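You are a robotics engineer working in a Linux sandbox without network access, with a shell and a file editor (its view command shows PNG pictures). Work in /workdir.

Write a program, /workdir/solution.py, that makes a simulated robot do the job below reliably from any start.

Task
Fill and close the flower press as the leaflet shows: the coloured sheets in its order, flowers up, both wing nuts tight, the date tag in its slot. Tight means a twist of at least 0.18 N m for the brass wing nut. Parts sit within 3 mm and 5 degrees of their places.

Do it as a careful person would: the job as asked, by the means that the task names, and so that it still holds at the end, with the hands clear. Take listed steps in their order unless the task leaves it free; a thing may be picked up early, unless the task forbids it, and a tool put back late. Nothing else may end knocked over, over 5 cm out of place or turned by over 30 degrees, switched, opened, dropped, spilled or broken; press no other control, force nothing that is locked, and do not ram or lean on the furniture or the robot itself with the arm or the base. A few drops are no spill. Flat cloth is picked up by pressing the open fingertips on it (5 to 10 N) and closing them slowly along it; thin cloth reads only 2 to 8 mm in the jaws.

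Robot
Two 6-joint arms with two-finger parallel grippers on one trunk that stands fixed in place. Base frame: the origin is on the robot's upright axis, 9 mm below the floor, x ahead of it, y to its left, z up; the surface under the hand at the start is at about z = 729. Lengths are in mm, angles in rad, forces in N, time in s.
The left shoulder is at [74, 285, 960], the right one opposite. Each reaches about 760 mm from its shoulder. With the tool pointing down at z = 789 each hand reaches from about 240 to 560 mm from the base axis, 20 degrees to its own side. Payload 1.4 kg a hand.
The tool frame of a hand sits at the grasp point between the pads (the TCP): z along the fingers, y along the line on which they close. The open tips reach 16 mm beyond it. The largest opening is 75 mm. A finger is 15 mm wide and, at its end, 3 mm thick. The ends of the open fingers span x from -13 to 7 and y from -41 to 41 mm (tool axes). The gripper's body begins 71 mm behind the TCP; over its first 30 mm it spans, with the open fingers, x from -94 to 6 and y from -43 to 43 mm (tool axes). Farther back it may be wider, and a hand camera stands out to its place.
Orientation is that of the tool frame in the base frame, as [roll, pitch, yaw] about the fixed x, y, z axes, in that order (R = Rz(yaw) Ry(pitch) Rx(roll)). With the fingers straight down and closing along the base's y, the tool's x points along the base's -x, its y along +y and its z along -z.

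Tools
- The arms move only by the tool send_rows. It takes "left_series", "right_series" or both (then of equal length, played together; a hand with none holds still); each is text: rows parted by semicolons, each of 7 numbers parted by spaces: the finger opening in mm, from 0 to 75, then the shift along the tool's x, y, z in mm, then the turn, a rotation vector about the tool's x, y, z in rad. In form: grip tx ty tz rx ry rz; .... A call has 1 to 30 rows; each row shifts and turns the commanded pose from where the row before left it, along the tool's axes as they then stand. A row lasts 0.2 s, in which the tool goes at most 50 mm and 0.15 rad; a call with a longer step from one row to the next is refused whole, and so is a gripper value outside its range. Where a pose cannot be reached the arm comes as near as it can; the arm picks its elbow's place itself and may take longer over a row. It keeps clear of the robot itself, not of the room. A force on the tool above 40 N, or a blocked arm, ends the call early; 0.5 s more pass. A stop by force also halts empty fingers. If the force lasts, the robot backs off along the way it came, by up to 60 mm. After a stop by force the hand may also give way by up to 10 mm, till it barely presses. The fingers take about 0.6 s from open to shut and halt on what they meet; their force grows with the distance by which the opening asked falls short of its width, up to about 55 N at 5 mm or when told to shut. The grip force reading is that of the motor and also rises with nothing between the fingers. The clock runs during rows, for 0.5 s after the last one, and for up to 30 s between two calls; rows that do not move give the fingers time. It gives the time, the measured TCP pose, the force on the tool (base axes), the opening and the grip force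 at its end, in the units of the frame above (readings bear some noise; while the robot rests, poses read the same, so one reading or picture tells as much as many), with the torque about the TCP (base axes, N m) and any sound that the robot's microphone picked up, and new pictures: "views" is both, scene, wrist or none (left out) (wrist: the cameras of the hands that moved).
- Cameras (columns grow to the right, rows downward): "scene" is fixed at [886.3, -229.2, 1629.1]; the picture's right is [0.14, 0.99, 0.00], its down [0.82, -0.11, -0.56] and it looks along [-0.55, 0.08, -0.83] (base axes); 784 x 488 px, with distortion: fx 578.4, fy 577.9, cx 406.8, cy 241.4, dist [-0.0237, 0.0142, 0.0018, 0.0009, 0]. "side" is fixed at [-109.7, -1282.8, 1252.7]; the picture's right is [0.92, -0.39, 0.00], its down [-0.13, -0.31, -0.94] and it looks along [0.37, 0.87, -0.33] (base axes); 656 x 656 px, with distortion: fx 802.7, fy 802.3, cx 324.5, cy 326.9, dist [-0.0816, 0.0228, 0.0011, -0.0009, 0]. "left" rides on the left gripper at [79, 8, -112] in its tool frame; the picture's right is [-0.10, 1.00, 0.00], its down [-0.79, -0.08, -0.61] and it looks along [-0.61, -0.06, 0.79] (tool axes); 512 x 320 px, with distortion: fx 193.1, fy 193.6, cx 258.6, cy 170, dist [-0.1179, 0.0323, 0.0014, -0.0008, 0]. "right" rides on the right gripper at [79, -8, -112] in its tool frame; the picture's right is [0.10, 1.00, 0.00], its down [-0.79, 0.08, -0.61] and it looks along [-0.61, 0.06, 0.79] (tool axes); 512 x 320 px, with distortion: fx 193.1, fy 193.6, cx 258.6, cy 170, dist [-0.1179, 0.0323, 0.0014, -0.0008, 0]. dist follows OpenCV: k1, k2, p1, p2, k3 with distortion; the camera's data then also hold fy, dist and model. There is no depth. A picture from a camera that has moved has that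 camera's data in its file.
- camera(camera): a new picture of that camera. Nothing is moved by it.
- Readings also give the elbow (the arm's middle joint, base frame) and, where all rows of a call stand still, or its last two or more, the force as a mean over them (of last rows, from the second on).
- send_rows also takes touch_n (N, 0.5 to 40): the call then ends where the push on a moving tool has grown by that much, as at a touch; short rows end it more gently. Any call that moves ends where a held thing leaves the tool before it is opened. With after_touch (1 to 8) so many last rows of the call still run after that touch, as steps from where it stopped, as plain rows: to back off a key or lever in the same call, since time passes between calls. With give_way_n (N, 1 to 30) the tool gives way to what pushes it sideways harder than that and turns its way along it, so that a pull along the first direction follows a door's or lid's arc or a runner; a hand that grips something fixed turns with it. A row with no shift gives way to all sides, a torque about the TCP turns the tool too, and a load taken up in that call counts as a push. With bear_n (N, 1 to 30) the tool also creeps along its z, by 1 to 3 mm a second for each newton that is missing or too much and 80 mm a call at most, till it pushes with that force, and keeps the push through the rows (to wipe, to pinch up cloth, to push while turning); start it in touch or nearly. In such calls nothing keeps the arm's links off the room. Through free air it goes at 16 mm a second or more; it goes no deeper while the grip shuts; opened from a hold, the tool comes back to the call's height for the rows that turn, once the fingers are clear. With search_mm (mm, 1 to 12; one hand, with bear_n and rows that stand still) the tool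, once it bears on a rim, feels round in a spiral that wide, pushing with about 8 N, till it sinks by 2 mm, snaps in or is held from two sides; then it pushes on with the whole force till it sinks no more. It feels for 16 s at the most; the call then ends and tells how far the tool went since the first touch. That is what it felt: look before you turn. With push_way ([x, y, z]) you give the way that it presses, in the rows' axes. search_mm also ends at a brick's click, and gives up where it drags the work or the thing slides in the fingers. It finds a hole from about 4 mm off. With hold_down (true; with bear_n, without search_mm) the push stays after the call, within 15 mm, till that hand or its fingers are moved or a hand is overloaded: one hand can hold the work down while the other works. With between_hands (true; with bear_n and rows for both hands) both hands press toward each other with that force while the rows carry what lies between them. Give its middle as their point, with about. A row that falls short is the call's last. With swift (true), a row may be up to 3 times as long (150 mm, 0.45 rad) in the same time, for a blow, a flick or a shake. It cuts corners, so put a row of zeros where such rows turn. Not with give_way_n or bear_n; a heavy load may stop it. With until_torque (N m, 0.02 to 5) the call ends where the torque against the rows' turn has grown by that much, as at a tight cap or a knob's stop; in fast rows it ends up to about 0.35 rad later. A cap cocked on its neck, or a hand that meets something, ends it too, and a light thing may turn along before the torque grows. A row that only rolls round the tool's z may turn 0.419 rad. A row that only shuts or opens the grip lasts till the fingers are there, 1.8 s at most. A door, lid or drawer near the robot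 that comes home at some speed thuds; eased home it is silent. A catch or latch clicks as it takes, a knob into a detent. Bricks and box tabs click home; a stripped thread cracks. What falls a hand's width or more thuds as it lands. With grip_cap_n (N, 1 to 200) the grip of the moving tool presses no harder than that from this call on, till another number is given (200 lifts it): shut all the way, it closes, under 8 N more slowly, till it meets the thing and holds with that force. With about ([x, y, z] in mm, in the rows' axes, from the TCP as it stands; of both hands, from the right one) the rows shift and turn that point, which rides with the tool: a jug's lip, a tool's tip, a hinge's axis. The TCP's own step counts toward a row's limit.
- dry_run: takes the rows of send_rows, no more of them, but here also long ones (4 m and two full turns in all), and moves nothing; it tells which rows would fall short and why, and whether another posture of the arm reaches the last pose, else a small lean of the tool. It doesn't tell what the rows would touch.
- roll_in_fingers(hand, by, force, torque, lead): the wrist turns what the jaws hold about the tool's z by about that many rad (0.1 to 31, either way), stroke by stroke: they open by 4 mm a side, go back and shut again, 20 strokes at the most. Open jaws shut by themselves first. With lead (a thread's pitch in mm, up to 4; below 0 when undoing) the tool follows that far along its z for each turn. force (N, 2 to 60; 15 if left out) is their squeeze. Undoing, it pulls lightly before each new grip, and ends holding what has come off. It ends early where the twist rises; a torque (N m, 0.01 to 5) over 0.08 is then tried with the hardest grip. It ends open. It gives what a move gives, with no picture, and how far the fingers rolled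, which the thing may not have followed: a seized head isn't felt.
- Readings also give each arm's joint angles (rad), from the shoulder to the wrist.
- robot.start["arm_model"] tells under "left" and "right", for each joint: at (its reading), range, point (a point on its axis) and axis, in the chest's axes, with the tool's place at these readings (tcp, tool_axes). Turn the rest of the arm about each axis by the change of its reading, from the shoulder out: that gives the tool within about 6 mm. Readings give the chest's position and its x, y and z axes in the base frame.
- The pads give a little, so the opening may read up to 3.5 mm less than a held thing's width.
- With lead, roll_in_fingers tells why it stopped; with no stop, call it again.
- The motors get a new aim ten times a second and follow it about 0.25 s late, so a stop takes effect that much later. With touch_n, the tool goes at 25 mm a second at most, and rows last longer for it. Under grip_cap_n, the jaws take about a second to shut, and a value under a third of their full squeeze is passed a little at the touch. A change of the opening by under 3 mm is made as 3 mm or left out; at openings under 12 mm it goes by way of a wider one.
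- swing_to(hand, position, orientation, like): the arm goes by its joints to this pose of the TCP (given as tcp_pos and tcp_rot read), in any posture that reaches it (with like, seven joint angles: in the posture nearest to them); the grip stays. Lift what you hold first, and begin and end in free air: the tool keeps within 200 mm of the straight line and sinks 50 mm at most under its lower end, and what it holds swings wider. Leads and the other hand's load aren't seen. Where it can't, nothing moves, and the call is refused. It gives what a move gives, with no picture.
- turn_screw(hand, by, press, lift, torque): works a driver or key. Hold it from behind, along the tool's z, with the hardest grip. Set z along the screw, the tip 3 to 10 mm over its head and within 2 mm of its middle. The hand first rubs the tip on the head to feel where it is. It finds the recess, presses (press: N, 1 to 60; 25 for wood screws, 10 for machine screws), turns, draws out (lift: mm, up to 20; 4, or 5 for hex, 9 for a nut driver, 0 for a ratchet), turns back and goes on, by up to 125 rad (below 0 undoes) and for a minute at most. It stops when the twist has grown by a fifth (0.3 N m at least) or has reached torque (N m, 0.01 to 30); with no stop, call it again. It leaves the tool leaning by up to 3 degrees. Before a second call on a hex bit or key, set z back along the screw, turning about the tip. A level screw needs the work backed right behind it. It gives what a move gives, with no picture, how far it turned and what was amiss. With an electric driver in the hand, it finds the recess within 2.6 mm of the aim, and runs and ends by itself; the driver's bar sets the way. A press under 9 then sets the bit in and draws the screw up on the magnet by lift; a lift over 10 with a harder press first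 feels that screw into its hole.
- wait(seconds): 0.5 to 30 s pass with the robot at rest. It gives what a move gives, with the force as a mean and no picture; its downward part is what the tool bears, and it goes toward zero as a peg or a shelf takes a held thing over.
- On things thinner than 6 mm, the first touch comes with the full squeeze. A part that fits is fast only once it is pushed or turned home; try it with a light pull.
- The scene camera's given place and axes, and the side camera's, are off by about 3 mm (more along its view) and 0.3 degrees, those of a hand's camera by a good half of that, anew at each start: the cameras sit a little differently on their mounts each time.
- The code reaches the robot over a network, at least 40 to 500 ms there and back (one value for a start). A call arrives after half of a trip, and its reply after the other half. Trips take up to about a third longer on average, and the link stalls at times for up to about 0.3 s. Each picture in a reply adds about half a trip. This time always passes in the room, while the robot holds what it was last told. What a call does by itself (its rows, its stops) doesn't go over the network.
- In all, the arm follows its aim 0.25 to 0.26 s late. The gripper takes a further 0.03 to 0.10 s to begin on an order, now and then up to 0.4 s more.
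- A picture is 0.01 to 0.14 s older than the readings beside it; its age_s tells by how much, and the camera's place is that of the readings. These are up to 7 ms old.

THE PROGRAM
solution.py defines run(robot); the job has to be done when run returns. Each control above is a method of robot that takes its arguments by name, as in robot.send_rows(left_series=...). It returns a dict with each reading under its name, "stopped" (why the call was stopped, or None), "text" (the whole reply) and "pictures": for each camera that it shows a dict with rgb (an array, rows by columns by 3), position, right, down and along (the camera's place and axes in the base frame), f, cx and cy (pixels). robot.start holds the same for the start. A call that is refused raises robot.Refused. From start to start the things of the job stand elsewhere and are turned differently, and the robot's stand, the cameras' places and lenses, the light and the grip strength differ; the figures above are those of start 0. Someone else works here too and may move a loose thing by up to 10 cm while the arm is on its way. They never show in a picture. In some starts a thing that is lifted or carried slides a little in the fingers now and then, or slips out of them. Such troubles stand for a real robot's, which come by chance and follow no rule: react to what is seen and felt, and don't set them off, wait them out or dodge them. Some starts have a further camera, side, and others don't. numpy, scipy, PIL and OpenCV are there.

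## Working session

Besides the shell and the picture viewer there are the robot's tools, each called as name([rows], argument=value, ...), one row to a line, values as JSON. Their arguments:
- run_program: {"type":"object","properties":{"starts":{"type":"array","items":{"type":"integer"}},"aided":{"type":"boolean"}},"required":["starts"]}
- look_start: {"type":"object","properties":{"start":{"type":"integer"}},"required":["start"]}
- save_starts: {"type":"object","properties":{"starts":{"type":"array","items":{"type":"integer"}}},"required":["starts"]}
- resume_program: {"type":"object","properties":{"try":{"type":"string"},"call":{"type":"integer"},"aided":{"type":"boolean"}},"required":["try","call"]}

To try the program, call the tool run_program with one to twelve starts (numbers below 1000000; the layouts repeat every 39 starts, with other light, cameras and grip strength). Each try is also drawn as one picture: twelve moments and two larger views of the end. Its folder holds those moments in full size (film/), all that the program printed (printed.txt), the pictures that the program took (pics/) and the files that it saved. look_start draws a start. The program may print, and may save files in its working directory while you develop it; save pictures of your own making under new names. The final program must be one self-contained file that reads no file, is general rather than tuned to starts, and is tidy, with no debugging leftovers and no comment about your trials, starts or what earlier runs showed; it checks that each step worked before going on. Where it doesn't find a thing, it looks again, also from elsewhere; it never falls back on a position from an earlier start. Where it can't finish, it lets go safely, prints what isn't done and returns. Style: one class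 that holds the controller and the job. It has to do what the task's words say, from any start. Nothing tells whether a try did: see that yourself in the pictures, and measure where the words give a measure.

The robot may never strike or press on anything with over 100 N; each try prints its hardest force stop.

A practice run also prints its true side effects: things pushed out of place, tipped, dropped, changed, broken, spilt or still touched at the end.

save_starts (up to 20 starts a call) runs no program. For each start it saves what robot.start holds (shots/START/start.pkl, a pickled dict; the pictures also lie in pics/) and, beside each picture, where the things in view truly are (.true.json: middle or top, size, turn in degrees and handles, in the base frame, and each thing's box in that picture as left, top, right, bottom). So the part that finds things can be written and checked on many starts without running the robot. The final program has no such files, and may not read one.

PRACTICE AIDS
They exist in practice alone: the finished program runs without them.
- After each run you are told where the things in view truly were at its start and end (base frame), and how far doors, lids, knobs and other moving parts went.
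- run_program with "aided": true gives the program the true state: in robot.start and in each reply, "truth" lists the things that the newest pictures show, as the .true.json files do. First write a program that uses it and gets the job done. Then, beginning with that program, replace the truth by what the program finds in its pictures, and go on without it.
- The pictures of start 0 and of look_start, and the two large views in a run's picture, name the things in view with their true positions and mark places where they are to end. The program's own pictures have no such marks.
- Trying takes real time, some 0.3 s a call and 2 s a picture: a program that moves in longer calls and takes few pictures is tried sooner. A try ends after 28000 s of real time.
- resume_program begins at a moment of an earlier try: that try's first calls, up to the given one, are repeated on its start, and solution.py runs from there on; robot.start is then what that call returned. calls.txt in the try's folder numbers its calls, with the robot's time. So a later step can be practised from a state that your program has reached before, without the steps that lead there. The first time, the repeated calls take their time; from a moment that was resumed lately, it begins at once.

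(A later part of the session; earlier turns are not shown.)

```bash
cd /workdir && cat src/g_job.py src/z_run.py
```

```text
    # ------------------------------------------------------------ handling

    def approach(self, plan):
        """Brings the fingers down to the planned grasp, following the part as the camera shows it."""
        arm, part, planned = plan.arm, plan.part, plan.part.pose
        view = self.travel(arm, raised(part.pose @ plan.grasp, 28), plan.opening)
        for attempt in range(6):
            hidden = len(self.edges_of(view, part)) < 20
            there = hidden or self.follow(part, view, np.multiply(SLIDING, 0.03 if part.kind == "tag" else 0.2), SLIDING)
            if not there or norm(gap(part.pose, planned)[:3]) > 6:
                part.state = "lost"
                raise RuntimeError(f"the {part.name} isn't where it was")
            step = gap(part.pose @ plan.grasp, view.tool)
            if attempt and norm(step[:2]) < 0.8 + 0.3 * attempt:
                return self.shift(arm, (0, 0, step[2] - plan.press), 40)
            view = self.land(arm, raised(part.pose @ plan.grasp, min(part.high[2] + 9, 18)))
        raise RuntimeError(f"the {arm.name} hand doesn't settle over the {part.name}")

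    def take(self, plan):
        arm, part = plan.arm, plan.part
        self.approach(plan)
        self.set_grip(arm, 0, GRIP_FORCE[part.kind])
        arm.held, arm.hold, arm.width, lay = part, plan.hold, min(plan.width, arm.opening + 2), part.pose
        arm.origin, part.state = (lay @ plan.grasp, corners_of(part)[:, 2].min()), "held"
        if arm.opening < 0.7 or (abs(arm.opening - plan.width) > min(4, 0.7 * plan.width) and not plan.rough):
            self.release(arm, plan.opening)
            raise RuntimeError(f"the fingers didn't close on the {part.name} as they should")
        if not plan.rough:
            slid = gap(inv(self.look(arm).tool) @ lay, arm.hold)
            arm.hold = nudge(arm.hold, slid * (1, 0, 1, 0, 1, 0))
            self.shift(arm, (0, 0, 20), 50)
            self.watch(arm, self.look(arm))

    def release(self, arm, opening):
        self.part_with(arm)
        self.set_grip(arm, opening)
        self.shift(arm, (0, 0, 20), 60)

    def set_down(self, arm, frame):
        """Lowers the held part to a pose and lets go of it."""
        goal = frame @ inv(arm.hold)
        self.travel(arm, raised(goal, 25))
        view = self.land(arm, raised(goal, 12))
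        self.shift(arm, (0, 0, gap(goal, view.tool)[2]), 30)
        self.release(arm, min(arm.opening + 10, 75))

    @staticmethod
    def lined_up(arm, tool, frame):
        """The tool pose near this one at which the held part has a pose; a slight tilt is let be."""
        step = gap(frame, tool @ arm.hold)
        step[3:5] *= norm(step[3:5]) > 0.025
        return nudge(tool @ arm.hold, step) @ inv(arm.hold)

    def press_shift(self, view):
        """How the closed press sits in its cradle, where it has a little play."""
        for part in self.parts:
            if part.kind == "top" and part.state == "placed":
                self.refit(part, [view], np.multiply(SLIDING, 0.1))
                return flat(*part.pose[:2, 3], 0, wrap(yaw_of(part.pose), np.pi))
        return np.eye(4)

    def sink(self, arm, over, depth):
        """Lowers the held part to a depth under a pose. Returns whether it went most of the way."""
        for _ in range(2):
            self.shift(arm, (0, 0, -depth - ends_off(arm.held, over)[:, 2].max()), 7)
            self.watch(arm, self.look(arm))
            sunk = ends_off(arm.held, over)[:, 2].max() < -0.6 * depth
            if sunk or arm.force[2] > 7:
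                break
        return sunk

    def insert(self, plan, seat):
        """Lines the held part up over the studs or the slot, lowers it there and lets go."""
        arm, part = plan.arm, plan.part
        depth = 6.5 if part.kind == "nut" else 8.5  # A nut stays clear of the thread while it may be drawn back.
        tool = self.lined_up(arm, plan.over @ plan.grasp, plan.over)
        view = self.travel(arm, raised(tool, 14))
        self.watch(arm, view)
        over = self.press_shift(view) @ plan.over
        for attempt in range(14):
            tool = self.lined_up(arm, tool, over)
            askew = norm(gap(tool, plan.over @ plan.grasp)[3:]) > (0.15 if part.kind == "nut" else 0.35)
            if askew or self.margin(arm, raised(tool, 4), arm.opening) < 0 or not self.clear(raised(tool, -depth), arm.opening):
                break
            view = self.land(arm, raised(tool, 4.5))
            self.watch(arm, view)
            over = self.press_shift(view) @ plan.over
            if abs(ends_off(part, over)[:, :2]).max() < LEEWAY[part.kind] + 0.05 * attempt:
                if self.sink(arm, over, depth):
                    return self.lower(plan, seat)
                if part.kind == "tag" and arm.force[2] > 7:
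                    # Seen edge on, the tag doesn't show how far it has slid down; the touch does.
                    arm.hold = inv(self.where(arm)) @ at_height(part.pose, min(part.pose[2, 3], over[2, 3]))
                self.shift(arm, (0, 0, 20), 40)
                self.watch(arm, self.look(arm))
        raise RuntimeError(f"the {part.name} doesn't go in")

    def lower(self, plan, seat):
        """Leads the part on toward its seat as far as the fingers have room, and lets go."""
        arm, tool = plan.arm, self.where(plan.arm)
        drops = np.arange(gap(seat, plan.part.pose)[2], 0, 1.0)
        drop = next((z for z in drops if self.margin(arm, raised(tool, z), plan.opening) > 0
                     and all(self.clear(raised(tool, z - 1), gape) for gape in (arm.opening, plan.opening))), 0)
        arm.origin = None
        self.shift(arm, (0, 0, drop), 40)
        self.release(arm, plan.opening)

    def drag(self, plan):
        self.approach(plan)
        plan.part.state = "lost"
        self.shift(plan.arm, plan.step, 40)
        plan.part.pose = plan.over
        self.shift(plan.arm, (0, 0, 25), 60)

    def place(self, part, seat, views=()):
        """Counts a part as placed if it lies on its seat, and returns whether it does."""
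        step = gap(part.pose, seat)
        askew = abs(wrap(yaw_of(part.pose), np.pi)) * (part.kind not in ("washer", "nut"))
        if norm(step[:2]) > 3 or abs(step[2]) > 3.5 or max(tilt_of(part.pose), askew) > rad(4):
            return False
        part.pose, part.state = flat(*seat[:3, 3], yaw_of(part.pose)), "placed"
        self.refit(part, views, np.multiply(SLIDING, 0.1))
        return True

    def is_seated(self, view, part, seat):
        """Whether this view shows the part on its seat."""
        before = part.pose, part.state
        part.pose, part.state = flat(*seat[:3, 3], yaw_of(part.pose)), "held"
        plate = part.kind in PLATES
        spread = (1, 1, 2, 0.03, 0.03, 0.03) if plate else (0.6, 0.6, 2, 0.02, 0.02, 0.1)
        if not plate or PLATE_COLOURS[colour_on(view, part.pose, part.high[2]).argmax()] == part.colour:
            if self.refit(part, [view], spread) and self.place(part, seat, [view]):
                return True
        part.pose, part.state = before
        return False

    def recover(self, part, trouble):
        part.mishaps += 1
        if part.mishaps > 8:
            raise LookupError(trouble)
        print(f"Trying again: {trouble}.")
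        self.let_go()

    def let_go(self):
        """Puts back what a hand still holds, unless it is already on the press."""
        for arm in self.arms:
            if arm.held and arm.origin is not None and arm.opening > 0.5 * arm.width:
                tool, level = arm.origin
                sunk = level - corners_of(arm.held, tool @ arm.hold)[:, 2].min()
                with suppress(RuntimeError):
                    self.set_down(arm, raised(tool @ arm.hold, max(sunk, 0) + 0.5))
            if arm.held:
                points = np.vstack([corners_of(arm.held, arm.hold), hand_points(round(arm.opening))[0]])
                with suppress(RuntimeError):
                    self.shift(arm, (0, 0, min(0, 3 - self.room(carry(self.where(arm), points), most=150).min())), touch_n=4)
            if arm.held:
                with suppress(RuntimeError):
                    self.release(arm, min(arm.opening + 10, 75))

    # ------------------------------------------------------------ tightening

    def find_wings(self, nut, view):
        """Sees how far a nut on its stud has turned and sunk."""
        expected, found = nut.pose, []
        for turn in rad(np.arange(0, 180, 20)):
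            nut.pose = expected @ flat(0, 0, 0, turn)
            found.append((self.refit(nut, [view], (0.1, 0.1, 0.5, 1e-3, 1e-3, 0.15)) - 0.15 * (turn > 0), nut.pose))
        share, nut.pose = max(found, key=lambda fit: fit[0])
        if not share:
            nut.state = "lost"
            raise RuntimeError("the nut isn't between the fingers")

    def stroke(self, nut):
        """Takes a nut by its wings and turns it by up to half a turn. Returns the arm if it has got tight."""
        arm, grasp, first, last = self.plan_stroke(nut)
        nut.pose = flat(*nut.pose[:3, 3], first)
        self.travel(arm, raised(nut.pose @ grasp, 18), WINGS_OPEN)
        for _ in range(3):
            view = self.land(arm, nut.pose @ grasp)
            if norm(gap(nut.pose @ grasp, view.tool)[:3]) < 2:
                break
        self.find_wings(nut, view)
        if abs(wrap(yaw_of(nut.pose) - first)) > 0.3:
            return None
        self.set_grip(arm, 0)
        place, hold, stopped = nut.pose[:3, 3] - (0, 0, 1), inv(self.where(arm)) @ nut.pose, None
        aim = lambda yaw: nudge(self.reading_for(arm, flat(*place, yaw) @ grasp), arm.lead)
        try:
            if abs(arm.opening - 29.5) < 3:
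                yaws = np.linspace(first, last, int((first - last) / 0.13) + 2)
                stopped = self.send(arm, [aim(yaw) for yaw in yaws[1:]], until_torque=0.15)
            yaw = first - wrap(first - yaw_of(self.where(arm) @ inv(grasp)) - 1) - 1
            stopped = stopped and "torque" in stopped
            while stopped and arm.torque[2] < TIGHT_READING and yaw > last:
                yaw -= 0.06
                self.go(arm, [aim(yaw)] * 3)
            sunk = THREAD_PITCH * (first - yaw) / (2 * np.pi)
            nut.pose = flat(*nut.pose[:3, 3] - (0, 0, sunk), yaw_of(self.where(arm) @ hold))
            return arm if stopped and arm.torque[2] >= TIGHT_READING else None
        finally:
            self.set_grip(arm, WINGS_OPEN)

    def tighten(self, nut):
        """Screws a nut down stroke by stroke, till it sits on its washer and bears the twist."""
        stud = flat(0, np.sign(nut.pose[1, 3]) * STUD_Y, THREAD_START)
        for _ in range(70):
            self.install(nut, stud)
            try:
                arm = self.stroke(nut)
                if arm:
                    self.shift(arm, (0, 0, 20), 60)
                    if self.is_seated(self.look(arm), nut, at_height(nut.pose, self.stack_top + SIZES["washer"][2])):
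                        return
            except RuntimeError as trouble:
                self.recover(nut, trouble)
        raise LookupError("the nut doesn't get tight")

    # ------------------------------------------------------------ the job

    def survey(self):
        """Finds the tray, the true places of the hands and their cameras, and all parts."""
        pictures = self.robot.start["pictures"]
        for _ in range(3):
            tray, merit = max((find_tray(pictures[name], TABLE_HEIGHT) for name in self.fixed_cameras),
                              key=lambda found: found[1])
            if merit:
                break
            for arm in self.arms:
                self.park(arm)
            pictures = {name: self.robot.camera(camera=name)["pictures"][name] for name in self.fixed_cameras}
        else:
            raise LookupError("the tray is nowhere to be seen")
        self.tray, views = tray, []
        self.parts = [new_part("base", "wood", np.eye(4), "placed"), new_part("tag", "red", flat(PEG_X, 0, 0))]
        self.parts += [new_part("washer", "brass", flat(PEG_X, y, 9)) for y in (55, -55)]
        overviews = [view_of(pictures[name]) for name in self.fixed_cameras]
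        for view in overviews:
            view.pose = inv(tray) @ view.pose
            balance(view)
        self.parts += name_plates(overviews)
        for arm in self.arms[::-1]:
            own = []
            for x, y, z, yaw, grip in ((-60, 230, 190, 0, 75), (-30, 245, 125, 70, 40), (-70, 80, 125, 0, 10)):
                tools = [hand_down((x, y * arm.side, z), rad(yaw) * arm.side)]
                tools += [nudge(tools[0], k * (self.shoulder(arm) - tools[0][:3, 3])[:2]) for k in (0.1, 0.2, 0.3, -0.2)]
                own.append(self.travel(arm, max(tools, key=lambda tool: self.can_work(arm, tool, 75)), grip))
            if not own[-1].sure:
                raise RuntimeError(f"the {arm.name} camera doesn't show the tray")
            self.calibrate(arm, own)
            views += [view for view in own if view.sure]
        self.parts[4:] = name_plates(views)
        for part in self.parts[1:]:
            if not self.refit(part, views, np.multiply(SLIDING, 0.003)):
                part.state = "lost"
        self.parts += [new_part("nut", "brass", np.eye(4), "lost") for _ in range(2)]
        for part in self.parts:
            if part.state == "lost":
                self.find(part, views)

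    def advance(self, part, seat, mouth):
        """Takes a part one step nearer to its seat: into reach, upright, or onto the seat."""
        if part.state == "lost":
            self.find(part)
            on_thread = part.kind == "nut" and self.stack_top < part.pose[2, 3] < THREAD_START
            if self.place(part, at_height(seat, part.pose[2, 3]) if on_thread else seat):
                return
        plate = part.kind in PLATES
        plan = self.plan_fitting(part, seat, mouth, 3.9 if plate else 2 if part.kind == "nut" else np.inf)
        if part.kind == "nut" and not part.relaid and (part.mishaps or abs(part.pose[2, 3]) > 1):
            plan = None
        if not plan and plate:
            detour = self.plan_drag(part, seat, mouth)
            if detour:
                return self.drag(detour)
            plan = self.plan_fitting(part, seat, mouth)
        if not plan and not (part.relaid and tilt_of(part.pose) < 0.1):
            detour = self.plan_relay(part, seat, mouth)
            if detour:
                self.take(detour)
                part.relaid = True
                return self.set_down(detour.arm, detour.over)
        plan = plan or self.plan_fitting(part, seat, mouth)
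        if not plan:
            part.state, part.relaid = "lost", False
            raise RuntimeError(f"no hand can take the {part.name} as it lies")
        self.take(plan)
        self.insert(plan, seat)
        if part.kind != "tag":  # The tag may lean in its slot, so it is looked at anew from two sides.
            views = chain([self.look(plan.arm)], self.close_views(carry(seat, part.high * (0, 0, 1)), (60, 100), 2))
            any(self.is_seated(view, part, seat) for view in views)

    def install(self, part, seat, mouth=STUD_TOP):
        for _ in range(20):
            if part.state == "placed":
                return
            try:
                self.advance(part, seat, mouth)
            except RuntimeError as trouble:
                self.recover(part, trouble)
        raise LookupError(f"the {part.name} can't be put in its place")

    def do_step(self, name, y):
        """Does one of the leaflet's steps; a washer or a nut goes on the stud at y."""
        free = [part for part in self.parts if part.name == name and part.state != "placed"]
        part = min(free, key=lambda p: p.pose[0, 3] if p.kind in PLATES else -p.pose[1, 3] * y)
        if part.kind in PLATES:
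            self.install(part, flat(0, 0, self.stack_top))
            self.stack_top += part.high[2]
        elif part.kind == "washer":
            self.install(part, flat(0, y, self.stack_top))
        elif part.kind == "nut":
            # The second nut presses the stack further, so the first one is tried again after it.
            earlier = [nut for nut in self.parts if nut.kind == "nut" and nut.state == "placed"]
            self.install(part, flat(0, y, THREAD_START))
            for nut in [part] + earlier:
                self.tighten(nut)
        else:
            self.install(part, flat(0, 0, self.stack_top - SLOT_DEPTH), self.stack_top)

    def run(self):
        try:
            self.survey()
            while self.todo:
                self.do_step(self.todo[0], STUD_Y * (1 if len(self.todo) % 2 else -1))
                self.todo.pop(0)
        except (RuntimeError, LookupError, self.robot.Refused) as trouble:
            print(f"Stopped: {trouble}. Not done: {', '.join(self.todo)}.")
            self.let_go()
        for arm in self.arms:
            with suppress(RuntimeError, LookupError):
                self.park(arm)


def run(robot):
    FlowerPress(robot).run()
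```

```bash
cd /workdir && cat src/e_look.py; sed -n 200,284p src/c_kit.py; sed -n 1,30p src/d_ctrl.py
```

```text
    # ------------------------------------------------------------ looking

    def in_view(self, view, edges, but=None):
        """Those of the edges that nothing hides."""
        for frame, box in ((np.eye(4), TAG_HOLDER), (inv(self.tray) @ self.chest, BEAM + [[-6], [6]])):
            edges = edges[~hidden_by(view.pose[:3, 3], edges[:, :3], frame, *box)]
        for part in self.parts:
            if part is not but and part.state != "lost" and len(edges):
                margin = (3, 3, 2) if part.state == "held" else (5, 2, 0) if part.state == "placed" else (2, 2, 0)
                edges = edges[~hidden_by(view.pose[:3, 3], edges[:, :3], part.pose,
                                         part.low - margin + (0, 0, 0.3), part.high + margin)]
        return edges

    def edges_of(self, view, part):
        if len(part.edges):
            return self.in_view(view, carry_edges(part.pose, part.edges), part)
        pieces = part.pieces
        if part.kind == "tag":
            spine = np.outer(np.arange(0, 20, 0.5), (0, 0, 1))
            sunk = spine[np.argmax(self.room(carry(part.pose, spine), part) > 0.3), 2]
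            pieces = [np.maximum(pieces[0], (-np.inf, -np.inf, sunk))]
        return self.in_view(view, outline(view, part.pose, pieces, part.colour), part)

    def landmarks(self, view):
        still = [part for part in self.parts if part.state in ("loose", "placed") and len(part.edges)]
        return [(view, np.vstack([self.in_view(view, self.fixed)] + [self.edges_of(view, part) for part in still]))]

    def place_view(self, arm, view):
        view.tool = self.where(arm)
        view.pose = view.tool @ arm.mount
        if arm.held:
            arm.held.pose = view.tool @ arm.hold

    def look(self, arm):
        """Takes a picture with a hand's camera and corrects the hand's pose by it."""
        view = view_of(self.robot.camera(camera=arm.name)["pictures"][arm.name])
        arm.read, view.opening = view.pose @ inv(arm.told_mount), arm.opening
        self.place_view(arm, view)
        blank_hand(view, view.tool, arm.opening, 7 if arm.mount is arm.told_mount else 2)
        arm.grey = balance(view, self.in_view(view, bare_tray()), arm.grey)
        terms = self.error_map(arm, arm.joints)
        doubt = terms @ arm.doubt @ terms.T
        sights, pivot = self.landmarks(view), view.tool[:3, 3]
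        fit = fit_edges(sights, pivot, 9 * doubt)
        if fit.share < 0.8:
            wide = doubt + np.diag([3, 3, 3, 0.015, 0.015, 0.015]) ** 2
            start = best_start(sights, pivot, self.random.multivariate_normal(np.zeros(6), wide, 8000), 60)
            other = fit_edges(sights, pivot, 9 * wide, (10, 6, 4, 2.5, 2, 2), start)
            fit = other if other.share > fit.share + 0.15 else fit
        view.fit, view.sure = fit, fit.share > 0.65 and fit.found > 30
        if view.sure:
            noise = fit.covariance + np.diag([0.1, 0.1, 0.15, 0.001, 0.001, 0.0005]) ** 2
            gain = arm.doubt @ terms.T @ inv(doubt + noise)
            arm.error = arm.error + gain @ gap(inv(fit.motion) @ view.tool, view.tool)
            arm.doubt = arm.doubt - gain @ terms @ arm.doubt
            self.place_view(arm, view)
        return view

    def overviews(self):
        """Views of the fixed cameras, with the arms out of the way."""
        for arm in self.arms:
            self.park(arm)
        for name in self.fixed_cameras:
            view = view_of(self.robot.camera(camera=name)["pictures"][name])
            view.pose = inv(self.tray) @ view.pose
            balance(view)
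            fit = fit_edges(self.landmarks(view), np.zeros(3), (5, 5, 5, 0.005, 0.005, 0.005))
            view.pose = inv(fit.motion) @ view.pose
            yield view

    def calibrate(self, arm, views):
        """Finds how the camera sits on the hand from the fingers' outline."""
        sights = [(SimpleNamespace(**{**vars(view), "pose": arm.mount, "free": np.ones_like(view.free)}),
                   finger_edges(view.opening)) for view in views]
        fit = fit_edges(sights, np.zeros(3), (2, 2, 2, 1e-4, 1e-4, 1e-4), (8, 6, 4, 2.5, 2, 2))
        if fit.share < 0.3:
            raise RuntimeError(f"the {arm.name} camera doesn't show its fingers")
        arm.mount = inv(fit.motion) @ arm.mount
        arm.error[6:9] += fit.step[:3]

    def refit(self, part, views, spread, wide=False, least=0.6):
        """Moves a part onto its edges in the views, if enough of them are there. Returns their
        share, or else 0."""
        before, start = part.pose, np.zeros(6)
        spread = np.diag(np.square(spread)) if np.ndim(spread) == 1 else spread
        for reaches in ((5, 3.5, 2.5, 2), (2, 2))[:2 if wide else 1]:
            sights, pivot = [(view, self.edges_of(view, part)) for view in views], middle_of(part)
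            if wide and part.pose is before:
                start = best_start(sights, pivot, self.random.multivariate_normal(start, spread, 4000), 40)
            fit, start = fit_edges(sights, pivot, spread, reaches, start), np.zeros(6)
            part.pose = fit.motion @ part.pose
        part.fit = fit
        if fit.share > (0.36 if part.colour == "brass" else least) and fit.found > 8:
            return fit.share
        part.pose = before
        return 0

    def follow(self, part, view, steady, loose):
        """Refits a part within the steady spread, or within the loose one where that fits far better."""
        expected = part.pose
        near = self.refit(part, [view], steady, least=0.35 if part.state == "held" else 0.6), part.pose
        part.pose = expected
        far = self.refit(part, [view], loose, wide=True) - {"tag": 0.3, "nut": 0.2}.get(part.kind, 0.12), part.pose
        share, part.pose = max(near, far, key=lambda fit: fit[0])
        return share > 0

    def watch(self, arm, view):
        """Checks that the hand still has its part, and follows the part if it has slid in the fingers."""
        part, axes = arm.held, np.kron(np.eye(2), view.tool[:3, :3])
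        if arm.opening < 0.5 * arm.width:
            raise RuntimeError(f"the {part.name} slipped out of the fingers")
        axes[:3, 3:] = np.cross(view.tool[:3, :3].T, middle_of(part) - carry(view.tool, (0, 0, 10))).T
        spread = lambda *sizes: axes @ np.diag(np.square(sizes)) @ axes.T
        loose = (2.5, 0.6, 2.5, 0.15, 0.2, 0.05) if part.kind == "nut" else (4, 0.4, 4, 0.02, 0.15, 0.02)
        if part.kind == "tag":
            self.refit(part, [view], spread(2.5, 0.05, 0.01, 0.001, 0.01, 0.002), wide=True)
        elif not self.follow(part, view, spread(0.12, 0.2, 0.15, 0.003, 0.01, 0.01), spread(*loose)) and part.kind in PLATES:
            raise RuntimeError(f"the {part.name} doesn't lie in the fingers as it should")
        arm.hold = inv(view.tool) @ part.pose

    # ------------------------------------------------------------ finding the parts

    def marks(self, view, part):
        """How much each pixel speaks for the part, from -1 to 1; 0 where known things could mislead."""
        rest = SimpleNamespace(**{**vars(view), "free": view.free.copy()})
        for other in sorted(self.parts, key=lambda other: other.pose[2, 3]):
            if other is part or other.state == "lost":
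                continue
            if other.colour == part.colour:
                blank(rest, corners_of(other), 1)
            elif len(other.edges):
                if part.kind not in PLATES:
                    blank(rest, corners_of(other), 4)
                if part.kind in PLATES or other.colour == "wood":
                    face = box_points(other.high * (-1, -1, 1) + (4, 4, 0), other.high - (4, 4, 0), 20)
                    cv2.fillConvexPoly(rest.free, hull_of(view, carry(other.pose, face)), 1)
        for box in self.boxes[self.boxes[:, 1, 2] > RAIL_TOP]:
            blank(rest, box_points(*box, 99), 1)
        pixels = np.indices(view.free.shape)[::-1].reshape(2, -1).T
        over_table = on_level(view, pixels, TABLE)[:, 0].reshape(view.free.shape) > TABLE_NEAR + 2
        alike = brassiness(view.smooth) if part.colour == "brass" else likeness(view.smooth, part.colour)
        if part.kind == "tag":
            alike = np.maximum(alike, binary_fill_holes(alike > 0.5))
        return (2 * alike - 1) * rest.free * view.free * over_table

    def traces(self, view, part):
        """Places on the table that show the part's colour over about its size, the likeliest first."""
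        count, labels, stats, centres = cv2.connectedComponentsWithStats((self.marks(view, part) > 0).astype(np.uint8))
        pure = likeness(view.smooth, part.colour, 0.85 if part.colour == "brass" else 0.55) > 0.7
        found = []
        for area, centre, core in list(zip(stats[:, cv2.CC_STAT_AREA], centres, np.bincount(labels[pure], minlength=count)))[1:]:
            if area < 6 or core < 0.1 * area:
                continue
            ray = np.linspace(*(on_level(view, centre, z)[0] for z in (STUD_TOP, TABLE)), 50)
            size = area * (norm(ray[-10] - view.pose[:3, 3]) / view.focal[0]) ** 2 / np.sort(SIZES[part.kind])[1:].prod()
            place = ray[np.argmax(self.room(ray, part) < 5)]
            on_leaflet = place[2] > 5 and carry(inv(LEAFLET), place)[0] > -6
            if 0.08 < size < 4 and min(box_distance(place, *area) for area in WORK_AREAS) < 0 and not on_leaflet:
                found.append((abs(np.log(size / 0.7)) - 3 * core / area, place))
        return [place for _, place in sorted(found, key=lambda trace: trace[0])]

    def viewpoints(self, place, distances, count):
        """An arm and some poses of it, well apart, from which its camera sees a place."""
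        for arm in sorted(self.arms, key=lambda arm: norm(self.shoulder(arm) - place)):
            way = lambda tool: unit((tool @ arm.mount)[:3, 3] - place)
            apart = lambda a, b: min(norm(way(a) - way(b)), 0.7)
            options, chosen = [], []
            for yaw, pitch, y, z in product(range(-120, 121, 30), (0, 25, -25, 45), (0, 60, -60, 140, -140), distances):
                tool = hand_down(place, rad(yaw), rad(pitch)) @ pose((-40 if y else -10, -y, -z))
                grazing = 25 * max(0.7 - way(tool)[2], 0)
                options.append((z / 40 + abs(pitch) / 25 + abs(y) / 45 + grazing + self.random.uniform(0, 0.8), tool))
            for _ in range(count):
                options.sort(key=lambda option: option[0] - sum(8 * apart(option[1], tool) for tool in chosen))
                chosen += islice((tool for _, tool in options if tool[2, 3] > place[2] + 40 and self.can_work(arm, tool, 75)
                                  and self.clear(raised(tool, -8), 75)
                                  and len(self.in_view(SimpleNamespace(pose=tool @ arm.mount), place[None]))), 1)
            if chosen:
                return arm, chosen
        return None, []

    def silhouette_poses(self, part, views, place):
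        """Poses near a place at which the part covers its colour in the views, and a measure of that."""
        size, centred = norm(part.high - part.low), pose(-(part.low + part.high) / 2)
        windows = [window(view, self.marks(view, part), place, size) for view in views]
        score = lambda frame: np.mean([covered(*seen, frame, part.pieces) for seen in windows])
        turns = [turn for turn in Rotation.random(1200, random_state=0).as_matrix() if part.kind not in PLATES or turn[2, 2] > 0.6]
        frames, lying = [], pose(turn=(0, np.pi / 2 * (part.kind == "tag"), 0))
        for _ in range(2):
            level = max((flat(*place, yaw) @ lying @ centred for yaw in rad(np.arange(0, 360, 10))), key=score)
            for frame in [level] + sorted((pose(place, turn) @ centred for turn in turns), key=score)[-5:]:
                best, spread = score(frame), np.r_[[size / 10] * 3, [0.25 * (frame is not level)] * 2, 0.25]
                for scale in np.geomspace(1, 0.1, 200):
                    other = nudge(frame @ inv(centred), self.random.normal(0, spread * scale)) @ centred
                    best, frame = max((best, frame), (score(other), other), key=lambda guess: guess[0])
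                frames.append(frame)
            place = (max(frames, key=score) @ inv(centred))[:3, 3]
        return frames, score

    def likely_poses(self, part):
        """Poses, with their spreads, at which it is enough to find a part's edges."""
        if part.kind == "tag":
            yaw = np.pi * (part.pose[0, 0] < 0)
            return [(flat(PEG_X, 0, 0, yaw), IN_SLOT), (flat(0, 0, self.stack_top - SLOT_DEPTH, yaw), IN_SLOT)]
        if part.kind in PLATES and abs(part.pose[2, 3] - RAIL_TOP) < 4:
            return [(flat(*part.pose[:2, 3], RAIL_TOP, yaw_of(part.pose)), np.multiply(SLIDING, 1.5))]
        return []

    def recognise(self, part, views, place):
        """Finds the part's pose where it is likely, or else near a place: first by its silhouette
        and then by its edges."""
        before, found = part.pose, []
        for frame, spread in self.likely_poses(part):
            part.pose = frame
            if norm(middle_of(part) - place) < 45 and self.refit(part, views, spread, wide=True, least=0.8):
                part.state = "loose"
                return True
        frames, score = self.silhouette_poses(part, views, place)
        flip = about((part.low + part.high) / 2, (0, 0, 0, np.pi, 0, 0))
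        for part.pose in frames + [frame @ flip for frame in frames if part.kind == "tag"]:
            if part.kind not in PLATES:
                self.ground(part, views)
            level = slope_of(part) < 0.01
            spread = np.r_[3, 3, 3 if part.kind in PLATES else 0.7, [0.01 if level else 0.2] * 2, 0.2]
            if [self.refit(part, views, spread) for _ in range(2)][-1] and self.ground(part, views):
                share = self.refit(part, views, spread * (1, 1, 0.1, 1, 1, 1) * 0.6)
                found.append((np.sqrt(share) * score(part.pose) * (1.1 if level else 1), part.pose))
        merit, frame = max(found, key=lambda guess: guess[0], default=(0, before))
        if merit < 15:
            part.pose = before
            return False
        if part.kind in PLATES + ("washer",) and frame[2, 2] < 0:
            frame = frame @ flip
        part.pose = min((frame, frame @ flat(0, 0, 0, np.pi)), key=lambda twin: norm(gap(twin, before)[3:]))
        part.state = "loose"
        self.bed(part, views)
        return True

    def ground(self, part, views):
        """Slides a part along the line of sight till it touches something. Returns whether it does."""
        away = unit(middle_of(part) - np.mean([view.pose[:3, 3] for view in views], 0))
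        for slide in np.arange(-4, 7, 0.5):
            frame = nudge(part.pose, away * slide)
            room = self.room(carry(frame, part.skin), part).min()
            if room < 0.2:
                part.pose = frame if slide > -4 else part.pose
                return room > -3.5
        return False

    def bed(self, part, views):
        """Sets a part that lies about level exactly onto what bears it."""
        body = box_points(part.pieces[0].min(0), part.pieces[0].max(0), 5)
        level = about(middle_of(part), np.r_[0, 0, 0, np.cross(facing(part), (0, 0, 1))]) @ part.pose
        foot = middle_of(part) + (carry(level, body) - middle_of(part)) * (0.7, 0.7, 1)
        drop = next((z for z in np.arange(3, -3, -0.1) if self.room(foot + (0, 0, z), part).min() <= 0), 3)
        if drop < 3 and slope_of(part) < (0.03 if part.kind in PLATES else 0.12):
            part.pose = raised(level, drop)
            self.refit(part, views, SLIDING)

    def close_views(self, place, distances, count):
        arm, tools = self.viewpoints(place, distances, count)
        for tool in tools:
            with suppress(RuntimeError):
                yield self.travel(arm, tool, 75)

    def examine(self, part, place):
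        """Looks for a part at a place from two sides, and from a third unless it is seen to lie
        level. Returns the nearest place that shows its colour."""
        sides = self.close_views(place, (90, 130) if part.kind in PLATES else (45, 80, 120), 3)
        views = list(islice(sides, 2))
        for more in chain([[]], ([view] for view in sides)):
            views += more
            traces = [trace for view in views for trace in self.traces(view, part)]
            trace = min(traces, key=lambda trace: norm(trace - place), default=place)
            if not traces or norm(trace - place) > 50 or (self.recognise(part, views, trace) and slope_of(part) < 0.01):
                break
        return trace

    def find(self, part, views=()):
        """Looks for a part where these views hint at it, or else at its last place; then everywhere."""
        part.state, tried = "lost", []
        places = (np.array([x, y, 10.0]) for x, y in product((-140, 110), (-130, -270, 130, 270)))
        everywhere = (view for place in places for view in self.close_views(place, (110, 150), 2))
        hints = (place for view in chain(views, self.overviews(), everywhere) for place in self.traces(view, part)[:3])
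        fall = np.linspace(middle_of(part), np.r_[middle_of(part)[:2], TABLE], 60)
        for place in chain([] if views else [fall[np.argmax(self.room(fall) < 5)]], hints):
            for _ in range(3):
                if sum(weight for other, weight in tried if norm(place - other) < 15) >= 1:
                    break
                trace = self.examine(part, place)
                if part.state != "lost":
                    return
                tried.append((place, 0.4 if 0 < norm(trace - place) < 15 else 1))
                place = trace
        raise LookupError(f"the {part.name} is nowhere to be seen")
    elif grey is None:
        grey = np.median(view.smooth, (0, 1))
    view.smooth = view.smooth * (GREY / np.maximum(grey, 3)).astype(np.float32)
    return grey


def likeness(rgb, colour, least=0.55):
    """How much each pixel is of a colour's hue and at least about as vivid, from 0 to 1."""
    tint = lambda colours: (colours + 1) / (colours.sum(-1, keepdims=True) + 3) - 1 / 3
    seen, wanted = tint(rgb), tint(np.float32(COLOURS[colour]) * GREY)
    vivid = np.maximum(seen @ wanted / (wanted @ wanted), 0)
    allowed = 0.013 + (0.15 if colour == "red" else 0.06) * vivid * norm(wanted)
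    off = norm(seen - vivid[..., None] * wanted, axis=-1) / allowed
    return np.exp(-0.5 * off ** 2) * np.clip(4 * (vivid - least), 0, 1)


def brassiness(rgb):
    """Likeness to brass without the halo that it has on a dark ground, and with holes and glints."""
    yellow = rgb @ np.float32((0.45, 0.55, -1))
    rim = np.clip(0.55 * cv2.dilate(yellow, np.ones((5, 5))), 5, 18)
    brass = cv2.dilate(likeness(rgb, "brass"), np.ones((3, 3))) * np.clip((yellow - rim) / 4 + 0.5, 0, 1)
    return np.maximum(brass, cv2.morphologyEx(brass, cv2.MORPH_CLOSE, np.ones((11, 11))) * binary_fill_holes(brass > 0.3))


def plan_of(view, low, high, z, step):
    """The picture as seen from straight above, on the level z: colours, what is in view, places."""
    x, y = np.meshgrid(np.arange(low[0], high[0], step), np.arange(low[1], high[1], step), indexing="ij")
    places = np.stack([x, y, np.full(x.shape, z)], -1)
    pixels = project(view, places)
    return sample(view.smooth, pixels), sample(view.free, pixels) > 0.99, places


def rack_places():
    """Where the kit's flat parts are laid out: (kind, pose)."""
    places = [(kind, x, y) for x in RACK_X for kind, y in (("spacer", RACK_Y), ("sheet", -RACK_Y))]
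    return [(kind, flat(x, y, RAIL_TOP)) for kind, x, y in places + [("spacer", 85, 0), ("top", 167, 0)]]


def colour_on(view, frame, z):
    """How much a plate at this pose looks like wood and like each of the sheets."""
    pixels = project(view, carry(frame, box_points((-20, -70, z), (20, 70, z), 5)))
    colours, free = sample(view.smooth, pixels), sample(view.free, pixels)
    return np.array([(likeness(colours, name) * free).mean() for name in PLATE_COLOURS])


def name_plates(views):
    """The plates on the racks, with each sheet's colour as the views show it."""
    sheets = [frame for kind, frame in rack_places() if kind == "sheet"]
    votes = np.array([sum(colour_on(view, frame, 3)[1:] for view in views) for frame in sheets])
    order = max(permutations(range(4)), key=lambda order: votes[range(4), order].sum())
    return [new_part("sheet", SHEET_COLOURS[k], frame) for k, frame in zip(order, sheets)] + [
        new_part(kind, "wood", frame) for kind, frame in rack_places() if kind != "sheet"]


def find_tray(picture, level):
    """The tray's pose in the base frame from one fixed camera, and how many edges bear it out."""
    view, step = view_of(picture), 5.0
    colours, free, places = plan_of(view, (-100, -750), (950, 700), level + RAIL_TOP, step)
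    middle = free & (abs(places[..., 0] - 450) < 250) & (abs(places[..., 1]) < 400)
    if middle.sum() < 100:
        return None, 0
    grey = np.median(colours[middle] / (colours[middle].mean(1, keepdims=True) + 1), 0)
    colours = colours * (GREY / grey / np.median(colours[middle])).astype(np.float32)
    tint = norm(colours - colours.mean(2, keepdims=True), axis=2) + 0.3 * colours.mean(2)
    blur = lambda image: cv2.GaussianBlur(image.astype(np.float32), (0, 0), 5)
    tint = np.clip(tint - blur(tint * free) / (blur(free) + 1e-3), -8, 8) * free
    plates = rack_places() + [("base", flat(0, 0, 0))]
    guesses = []
    for yaw in rad(np.arange(-30, 31, 2)):
        pattern = np.zeros((121, 161), np.float32)
        for kind, frame in plates:
            corners = np.array(SIZES[kind]) / 2 * [(1, 1, 0), (1, -1, 0), (-1, -1, 0), (-1, 1, 0)]
            corners = carry(flat(0, 0, 0, yaw) @ frame, corners)[:, 1::-1] / step + (80, 60)
            cv2.fillConvexPoly(pattern, corners.round().astype(np.int32), 1)
        score = cv2.matchTemplate(tint.astype(np.float32), pattern - blur(pattern), cv2.TM_CCORR)
        row, column = np.unravel_index(score.argmax(), score.shape)
        guesses.append((score.max(), flat(*places[row + 60, column + 80, :2], level, yaw)))
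    tray = max(guesses, key=lambda guess: guess[0])[1]
    view.pose = inv(tray) @ view.pose
    balance(view)
    edges = [carry_edges(frame, part_edges(kind, PLATE_COLOURS[colour_on(view, frame, 3).argmax()]))
             for kind, frame in plates]
    fit = fit_edges([(view, np.vstack(edges + [tray_edges()]))], np.zeros(3),
                    (15, 15, 15, 1e-4, 1e-4, 0.05), (6, 6, 4, 2.5, 2, 2))
    return tray @ fit.motion, fit.found * (fit.share > 0.4)


# ---------------------------------------------------------------- the controller and the job

TABLE_HEIGHT = 730.0
SAFE_Z = 118.0
# Where a loose part can be: on or beside the tray, or on the press.
WORK_AREAS = np.array([[(-225, -400, -20), (320, 400, 28)], [(-40, -110, 0), (40, 110, 90)]])
# How far a part may be off where it lies flat, and where it stands in a slot.
SLIDING, IN_SLOT = (3, 3, 0.01, 1e-4, 1e-4, 0.1), (1, 1, 1.5, 0.02, 0.05, 0.01)
WING_TIPS, WINGS_OPEN = (0, 0, 10.7), 44.0
TWO_STEPS = 24  # The cost of a grasp that can't stand a part up at once.
TIGHT_READING = 0.35  # N m; the wrist's own friction makes up to 0.1 of it.
TUCKED = (-0.45, 1.2, 1.48, 1.57, 0.0)
# The beam that carries the arms (from the chest), an arm's foot (from its first joint), and the
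# leaflet's leaning board behind the tray.
BEAM = np.array([(-300, -600, -165), (165, 600, -107)])
ARM_FOOT = np.array([(-90, -90, -70), (90, 90, -56)])
LEAFLET = pose((238, 0, TABLE), (0, 0.45, 0))
# Standard deviations of what a hand's true pose has beyond its reading: the joints' zeros, an offset
# of the tool, an offset of the whole arm, sag with reach, and a rest that changes as the arm moves.
ERROR_SPREAD = np.r_[0.02, 0.02, 0.03, 0.05, 0.05, 0.05, [2] * 3, [0.02] * 3, [6] * 3, [0.01] * 3,
                     [0.01] * 3, [0.9] * 3, [0.006] * 3]
GRIP_FORCE = {"sheet": 5, "spacer": 7, "top": 30, "washer": 20, "nut": 20, "tag": 40}
LEEWAY = {"sheet": 0.85, "spacer": 0.85, "top": 0.7, "washer": 0.7, "nut": 0.55, "tag": 0.7}
LEAFLET_ORDER = ("spacer", "pink sheet", "spacer", "yellow sheet", "spacer", "blue sheet", "spacer",
                 "green sheet", "spacer", "top", "washer", "washer", "nut", "nut", "tag")


class FlowerPress:
```

```bash
cd /workdir && cat dev/hook.py dev/drops.py dev/build.sh dev/res.sh dev/d.sh dev/sum.sh; ls; ls dev
```

```text
import os, functools
_out = open('dbg.txt', 'w')
def _P(s, *a): print('%d t%.0f' % (s.robot.n + getattr(s, 'n0', 0), s.reply.get('t', 0)), *a, file=_out, flush=True)
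def _f(v): return '[' + ' '.join('%.1f' % x for x in v) + ']'
def _tool(T):
    y, l, p = Rotation.from_matrix(T[:3, :3]).as_euler('ZXY', degrees=True); return _f(np.r_[T[:3, 3], y, wrap(180 - p, 360), -l])
def _wrap(name, after=None, before=None):
    f = getattr(FlowerPress, name)
    def g(s, *a, **k):
        if before: before(s, *a, **k)
        try: r = f(s, *a, **k)
        except RuntimeError as e: _P(s, '!!', name, e); raise
        if after: after(s, r, *a, **k)
        return r
    setattr(FlowerPress, name, g)
def _state(s): return {k: v for k, v in vars(s).items() if k not in ('robot', 'reply', 'fixed', 'boxes')}
def _look(s, v, arm):
    _P(s, ' look', arm.name[0], _tool(v.tool), 'n%d %.2f' % (v.fit.found, v.fit.share), 'inn', _f(-v.fit.step[:3]), 'o%.1f' % arm.opening, 'F', _f(arm.force), 'tz%.2f' % arm.torque[2])
    pickle.dump((dict({k: x for k, x in vars(v).items() if k not in ('smooth', 'free')}, arm=arm.name, mount=arm.mount, hold=arm.hold), [(p.kind, p.colour, p.pose, p.state) for p in s.parts], s.stack_top), open('v%04d.pkl' % s.robot.n, 'wb'))
def _save(s, *a, **k):
    _P(s, '=====', a[0] if isinstance(a[0], str) else 'tighten'); pickle.dump(_state(s), open('s%04d.pkl' % (s.robot.n + getattr(s, 'n0', 0)), 'wb'))
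_wrap('look', _look)
_wrap('refit', lambda s, r, p, v, sp, wide=False, least=0: _P(s, '   refit' + 'W' * wide, p.name, _f(g6(p.pose)), 'n%d %.2f' % (p.fit.found, p.fit.share), 'step', _f(np.r_[p.fit.step[:3], np.degrees(p.fit.step[3:])])) if np.ndim(sp) > 1 or sp[5] not in (.15, .2, .12) or wide else 0)
_wrap('advance', before=lambda s, p, *a: _save(s, p.name)); _wrap('tighten', before=_save)
_wrap('approach', before=lambda s, p: _P(s, 'approach', p.arm.name, p.part.name, _tool(p.part.pose @ p.grasp), p.opening, getattr(p, 'step', '')))
_wrap('insert', before=lambda s, p, seat: _P(s, 'insert', _tool(p.over @ p.grasp)))
_wrap('shift', before=lambda s, a, st, *x, **k: _P(s, '  shift', _f(st)))
_wrap('set_grip', lambda s, r, a, o, *x: _P(s, '  grip', o, a.opening, s.reply[a.name + '_grasp_force'], 'tz%.2f' % a.torque[2]), lambda s, a, o, *x: _P(s, '  pre-open', _tool(s.where(a)), 'F', _f(a.force), 'T', a.torque) if o else 0)
_wrap('is_seated', lambda s, r, _, p, *a: _P(s, 'seated', r, _f(g6(p.pose))))
_wrap('sink', lambda s, r, a, o, d: _P(s, '  sunk', r, _f(ends_off(a.held, o).ravel()), 'F', _f(a.force)), lambda s, a, o, d: _P(s, '  sink', a.held.name, d, _f(ends_off(a.held, o).ravel())))
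_wrap('find_wings', lambda s, r, p, v: _P(s, '  wings', _f(g6(p.pose))))
_wrap('stroke')
_wrap('find', before=lambda s, p, *a: _P(s, 'find', p.name))
_wrap('traces', lambda s, r, *a: _P(s, '  traces', *map(_f, r[:4])))
_wrap('recognise', lambda s, r, p, *a: _P(s, 'recognise', r, p.name, _f(g6(p.pose)), 'tilt %.0f' % np.degrees(tilt_of(p.pose))))

def _resume(robot, blob, n0):
    import base64, zlib
    s = FlowerPress.__new__(FlowerPress); vars(s).update(pickle.loads(zlib.decompress(base64.b64decode(blob))))
    s.robot, s.reply, s.fixed, s.boxes, s.n0 = robot, robot.start, tray_edges(), tray_boxes(), 0
    for p in s.parts: vars(p).update({**vars(p), **vars(new_part(p.kind, p.colour, p.pose, p.state))})
    if not hasattr(s, 'todo'): s.todo = list(LEAFLET_ORDER[sum(p.state == 'placed' for p in s.parts) - 1:])
    FlowerPress.survey = lambda s: None
    return s

_START = int(os.getcwd().split('start')[-1].split('/')[0]) if 'start' in os.getcwd() else 0
if 1000 <= _START < 5000:
    _rng, _go, _step = np.random.default_rng(_START), FlowerPress.go, FlowerPress.do_step
    def _dropping(s, arm, aims, grip=None, **options):
        if s.robot.n > getattr(s, 'limit', 1e9): s.limit = 1e9; raise LookupError('budget')
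        if arm.held and len(aims) > 15 and not getattr(arm.held, 'dropped', 0):
            arm.held.dropped = 1; p = arm.held
            _go(s, arm, aims[:_rng.integers(4, len(aims) - 7)])
            _P(s, 'DROP', p.name, _f(g6(s.where(arm) @ arm.hold)))
            s.part_with(arm); s.send(arm, [arm.aim] * 2, min(arm.opening + 14, 75)); s.send(arm, [arm.aim] * 2, 0)
            raise RuntimeError('drop')
        return _go(s, arm, aims, grip, **options)
    def _each(s, name, y):
        s.limit = s.robot.n + 150
        try: _step(s, name, y)
        except LookupError as e:
            s.limit = 1e9; print('FAILED', name, s.robot.n, e); _P(s, 'FAILED', name, e); s.let_go()
            for p in s.parts:
                if p.name == name and getattr(p, 'dropped', 0) and p.state != 'placed': p.name, p.state = 'junk', 'loose'
    _recover = FlowerPress.recover
    FlowerPress.go, FlowerPress.do_step, FlowerPress.tighten = _dropping, _each, lambda s, n: None
    FlowerPress.recover = lambda s, p, t: _recover(s, p, t) if str(t) != 'drop' else setattr(p, 'mishaps', p.mishaps + 1)
_print = print
def print(*a, **k):
    if 'file' in k or not str(a[0]).startswith(('Trying', '  STOP')): _print(*a, **k)
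    else: _print('#', *a, file=_out, flush=True)
#!/bin/bash
cd /workdir
if [ "$1" = final ]; then cat src/[a-z]_*.py > solution.py; else cat src/[a-z]_*.py dev/rec.py "$@" > solution.py; fi
python3 -m py_compile solution.py && wc -l solution.py
#!/bin/bash
# res.sh RUN N [extra.py]: build a solution that goes on from state N of RUN
cd /workdir; python3 - "$1" "$2" > /tmp/res.py <<'PY'
import sys,glob,base64,zlib
d=glob.glob('/workdir/runs/'+sys.argv[1].replace('_','_start')+'*')[0]
print("def experiment(robot):\n    s = _resume(robot, %r, %s)\n    globals().get('trial', FlowerPress.run)(s)"%(base64.b64encode(zlib.compress(open(d+'/s%04d.pkl'%int(sys.argv[2]),'rb').read())).decode(),sys.argv[2]))
PY
dev/build.sh dev/hook.py /tmp/res.py $3
#!/bin/bash
# d.sh RUN_START from to [extra grep -v pattern]: compact log
d=/workdir/runs/${1/_/_start}
awk -v a=$2 -v b=$3 '$1>=a && $1<=b' $d/dbg.txt | grep -v "${4:-refit\|traces}" | sed -E 's/ t[0-9]+ +/ /; s/ inn \[[^]]*\]//; s/ tz-?[0-9.]+//; s/ step \[.*//; s/-0\.0/0/g; s/\.0\b//g' | cut -c1-130
#!/bin/bash
# brief account of runs: time per part, landings, troubles
for d in /workdir/runs/$1*; do echo "## $(basename $d)"; awk '/=====/{if(n)printf "%s:%d ",n,substr($2,2)-t; n=substr($4,1,3) "@" $1; t=substr($2,2)} /!! advance/{printf "!"} END{print n}' $d/dbg.txt; done
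__pycache__
dev
pics
runs
shots
solution.py
src
start0
v
_all.py
ba.py
ba2.py
boot.py
build.sh
calls.py
crop.py
d.sh
dr.sh
drops.py
ed.py
exp10.py
exp11.py
exp2.py
exp3.py
exp4.py
exp5.py
exp6.py
exp7.py
exp8.py
exp9.py
fing.py
fit0.py
geo0.py
hook.py
hyst.py
lag.py
lib.py
mont.py
notes.py
ov.py
plans.sh
rec.py
res.sh
short.py
sol_031.py
sum.sh
survey.py
survey2.py
t1.py
t10.py
t11.py
t12.py
t13.py
t14.py
t15.py
t16.py
t17.py
t18.py
t19.py
t2.py
t20.py
t21.py
t22.py
t3.py
t4.py
t5.py
t6.py
t7.py
t8.py
t9.py
t_drag.py
t_drop.py
t_find.py
t_ins.py
t_land.py
t_land2.py
t_land3.py
t_leaf.py
t_mk.py
t_nut.py
t_nut2.py
t_nuts.py
t_oor.py
t_plan.py
t_rec.py
t_stroke.py
t_tag.py
t_tray.py
t_watch.py
tagtest.py
trays.pkl
v004.pkl
x.py
x2.py
zz.py
```

```bash
cd /workdir; cat dev/rec.py; cat dev/t_drag.py; cat dev/lib.py
```

```text
# ---- development only
import pickle, time, traceback
np.set_printoptions(precision=2, suppress=True, linewidth=200)
def g6(a, b=np.eye(4)):
    d = gap(a, b); d[3:] = np.degrees(d[3:]); return d
def _strip(r):
    r = dict(r); r['pictures'] = {k: {a: b for a, b in p.items() if a != 'rgb'} for k, p in r.get('pictures', {}).items()}; return r
class Rec:
    def __init__(s, robot):
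        s.r = robot; s.start = robot.start; s.Refused = robot.Refused; s.log = [('start', {}, _strip(robot.start))]; s.n = 0; s.spent = 0
    def __getattr__(s, name):
        def call(**kw):
            s.n += 1; t = time.time()
            try: r = getattr(s.r, name)(**kw)
            except s.Refused as e:
                s.log.append((name, kw, str(e))); raise
            s.spent += time.time() - t
            s.log.append((name, kw, _strip(r)))
            if r.get('stopped'): print('  STOP', s.n, r['stopped'])
            return r
        return call
_run = run
def run(robot):
    r = Rec(robot); t = time.time()
    try: globals().get('experiment', _run)(r)
    except Exception: print(traceback.format_exc()[-700:])
    finally:
        pickle.dump(r.log, open('log.pkl', 'wb')); print('calls', r.n, 'real %.0f s, of it robot %.0f s' % (time.time() - t, r.spent))
from ov import *
import re
for f in sorted(sum((glob.glob('/workdir/runs/%s*/dbg.txt'%a) for a in sys.argv[1:]),[])):
    r=f.split('/')[-2].replace('start','');L=open(f).read().split('\n');st=None
    for i,l in enumerate(L):
        if '=====' in l: n=int(l.split()[0])
        m=re.search(r'approach (\w)\w+ (.*) \[(.*)\] 0 \[ *(\S+)',l)
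        if m:
            s=state(r,n);t=np.array(m[3].split(),float);seen=[x for x in L[i:i+6] if 'refit ' in x];nx=next((j for j in range(i,len(L)) if '=====' in L[j]),None)
            if nx is None: continue
            s2=state(r,int(L[nx].split()[0]));p=[p for p in s2.parts if p.state=='lost']
            got=next((x for x in L[nx:] if 'recognise True' in x),'[]')
            print(r,n,m[1],m[2][:3],t[3:].round(),'step',m[4],'from',seen[0].split('[')[1].split()[0] if seen else '?','plan',p and p[0].pose[:2,3].round(),'got',got.split('[')[1].split(']')[0])
import glob,pickle,json,sys,os
_src=''.join(open(f).read() for f in sorted(glob.glob('/workdir/src/[a-y]_*.py')));open('/workdir/dev/_all.py','w').write(_src)
exec(compile(_src,'/workdir/dev/_all.py','exec'))
np.set_printoptions(precision=2,suppress=True,linewidth=200)
def tcp(r,h): return pose(r[h+'_tcp_pos'],Rotation.from_euler('xyz',r[h+'_tcp_rot']).as_matrix())
def start(s): return pickle.load(open(f'/workdir/shots/{s}/start.pkl','rb'))
def chains(st): return {h:arm_linkage(st['arm_model'][h],pose(st['chest position'],np.transpose(st['chest axes']))) for h in HANDS}
TRAYS=pickle.load(open('/workdir/dev/trays.pkl','rb'))
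def g6(a,b=np.eye(4)):
    d=gap(a,b); d[3:]=np.degrees(d[3:]); return d
def state(run,n):
    d=glob.glob('/workdir/runs/'+run.replace('_','_start')+'*')[0]
    s=FlowerPress.__new__(FlowerPress);vars(s).update(pickle.load(open(d+'/s%04d.pkl'%n,'rb')));s.fixed,s.boxes=tray_edges(),tray_boxes();return s
```

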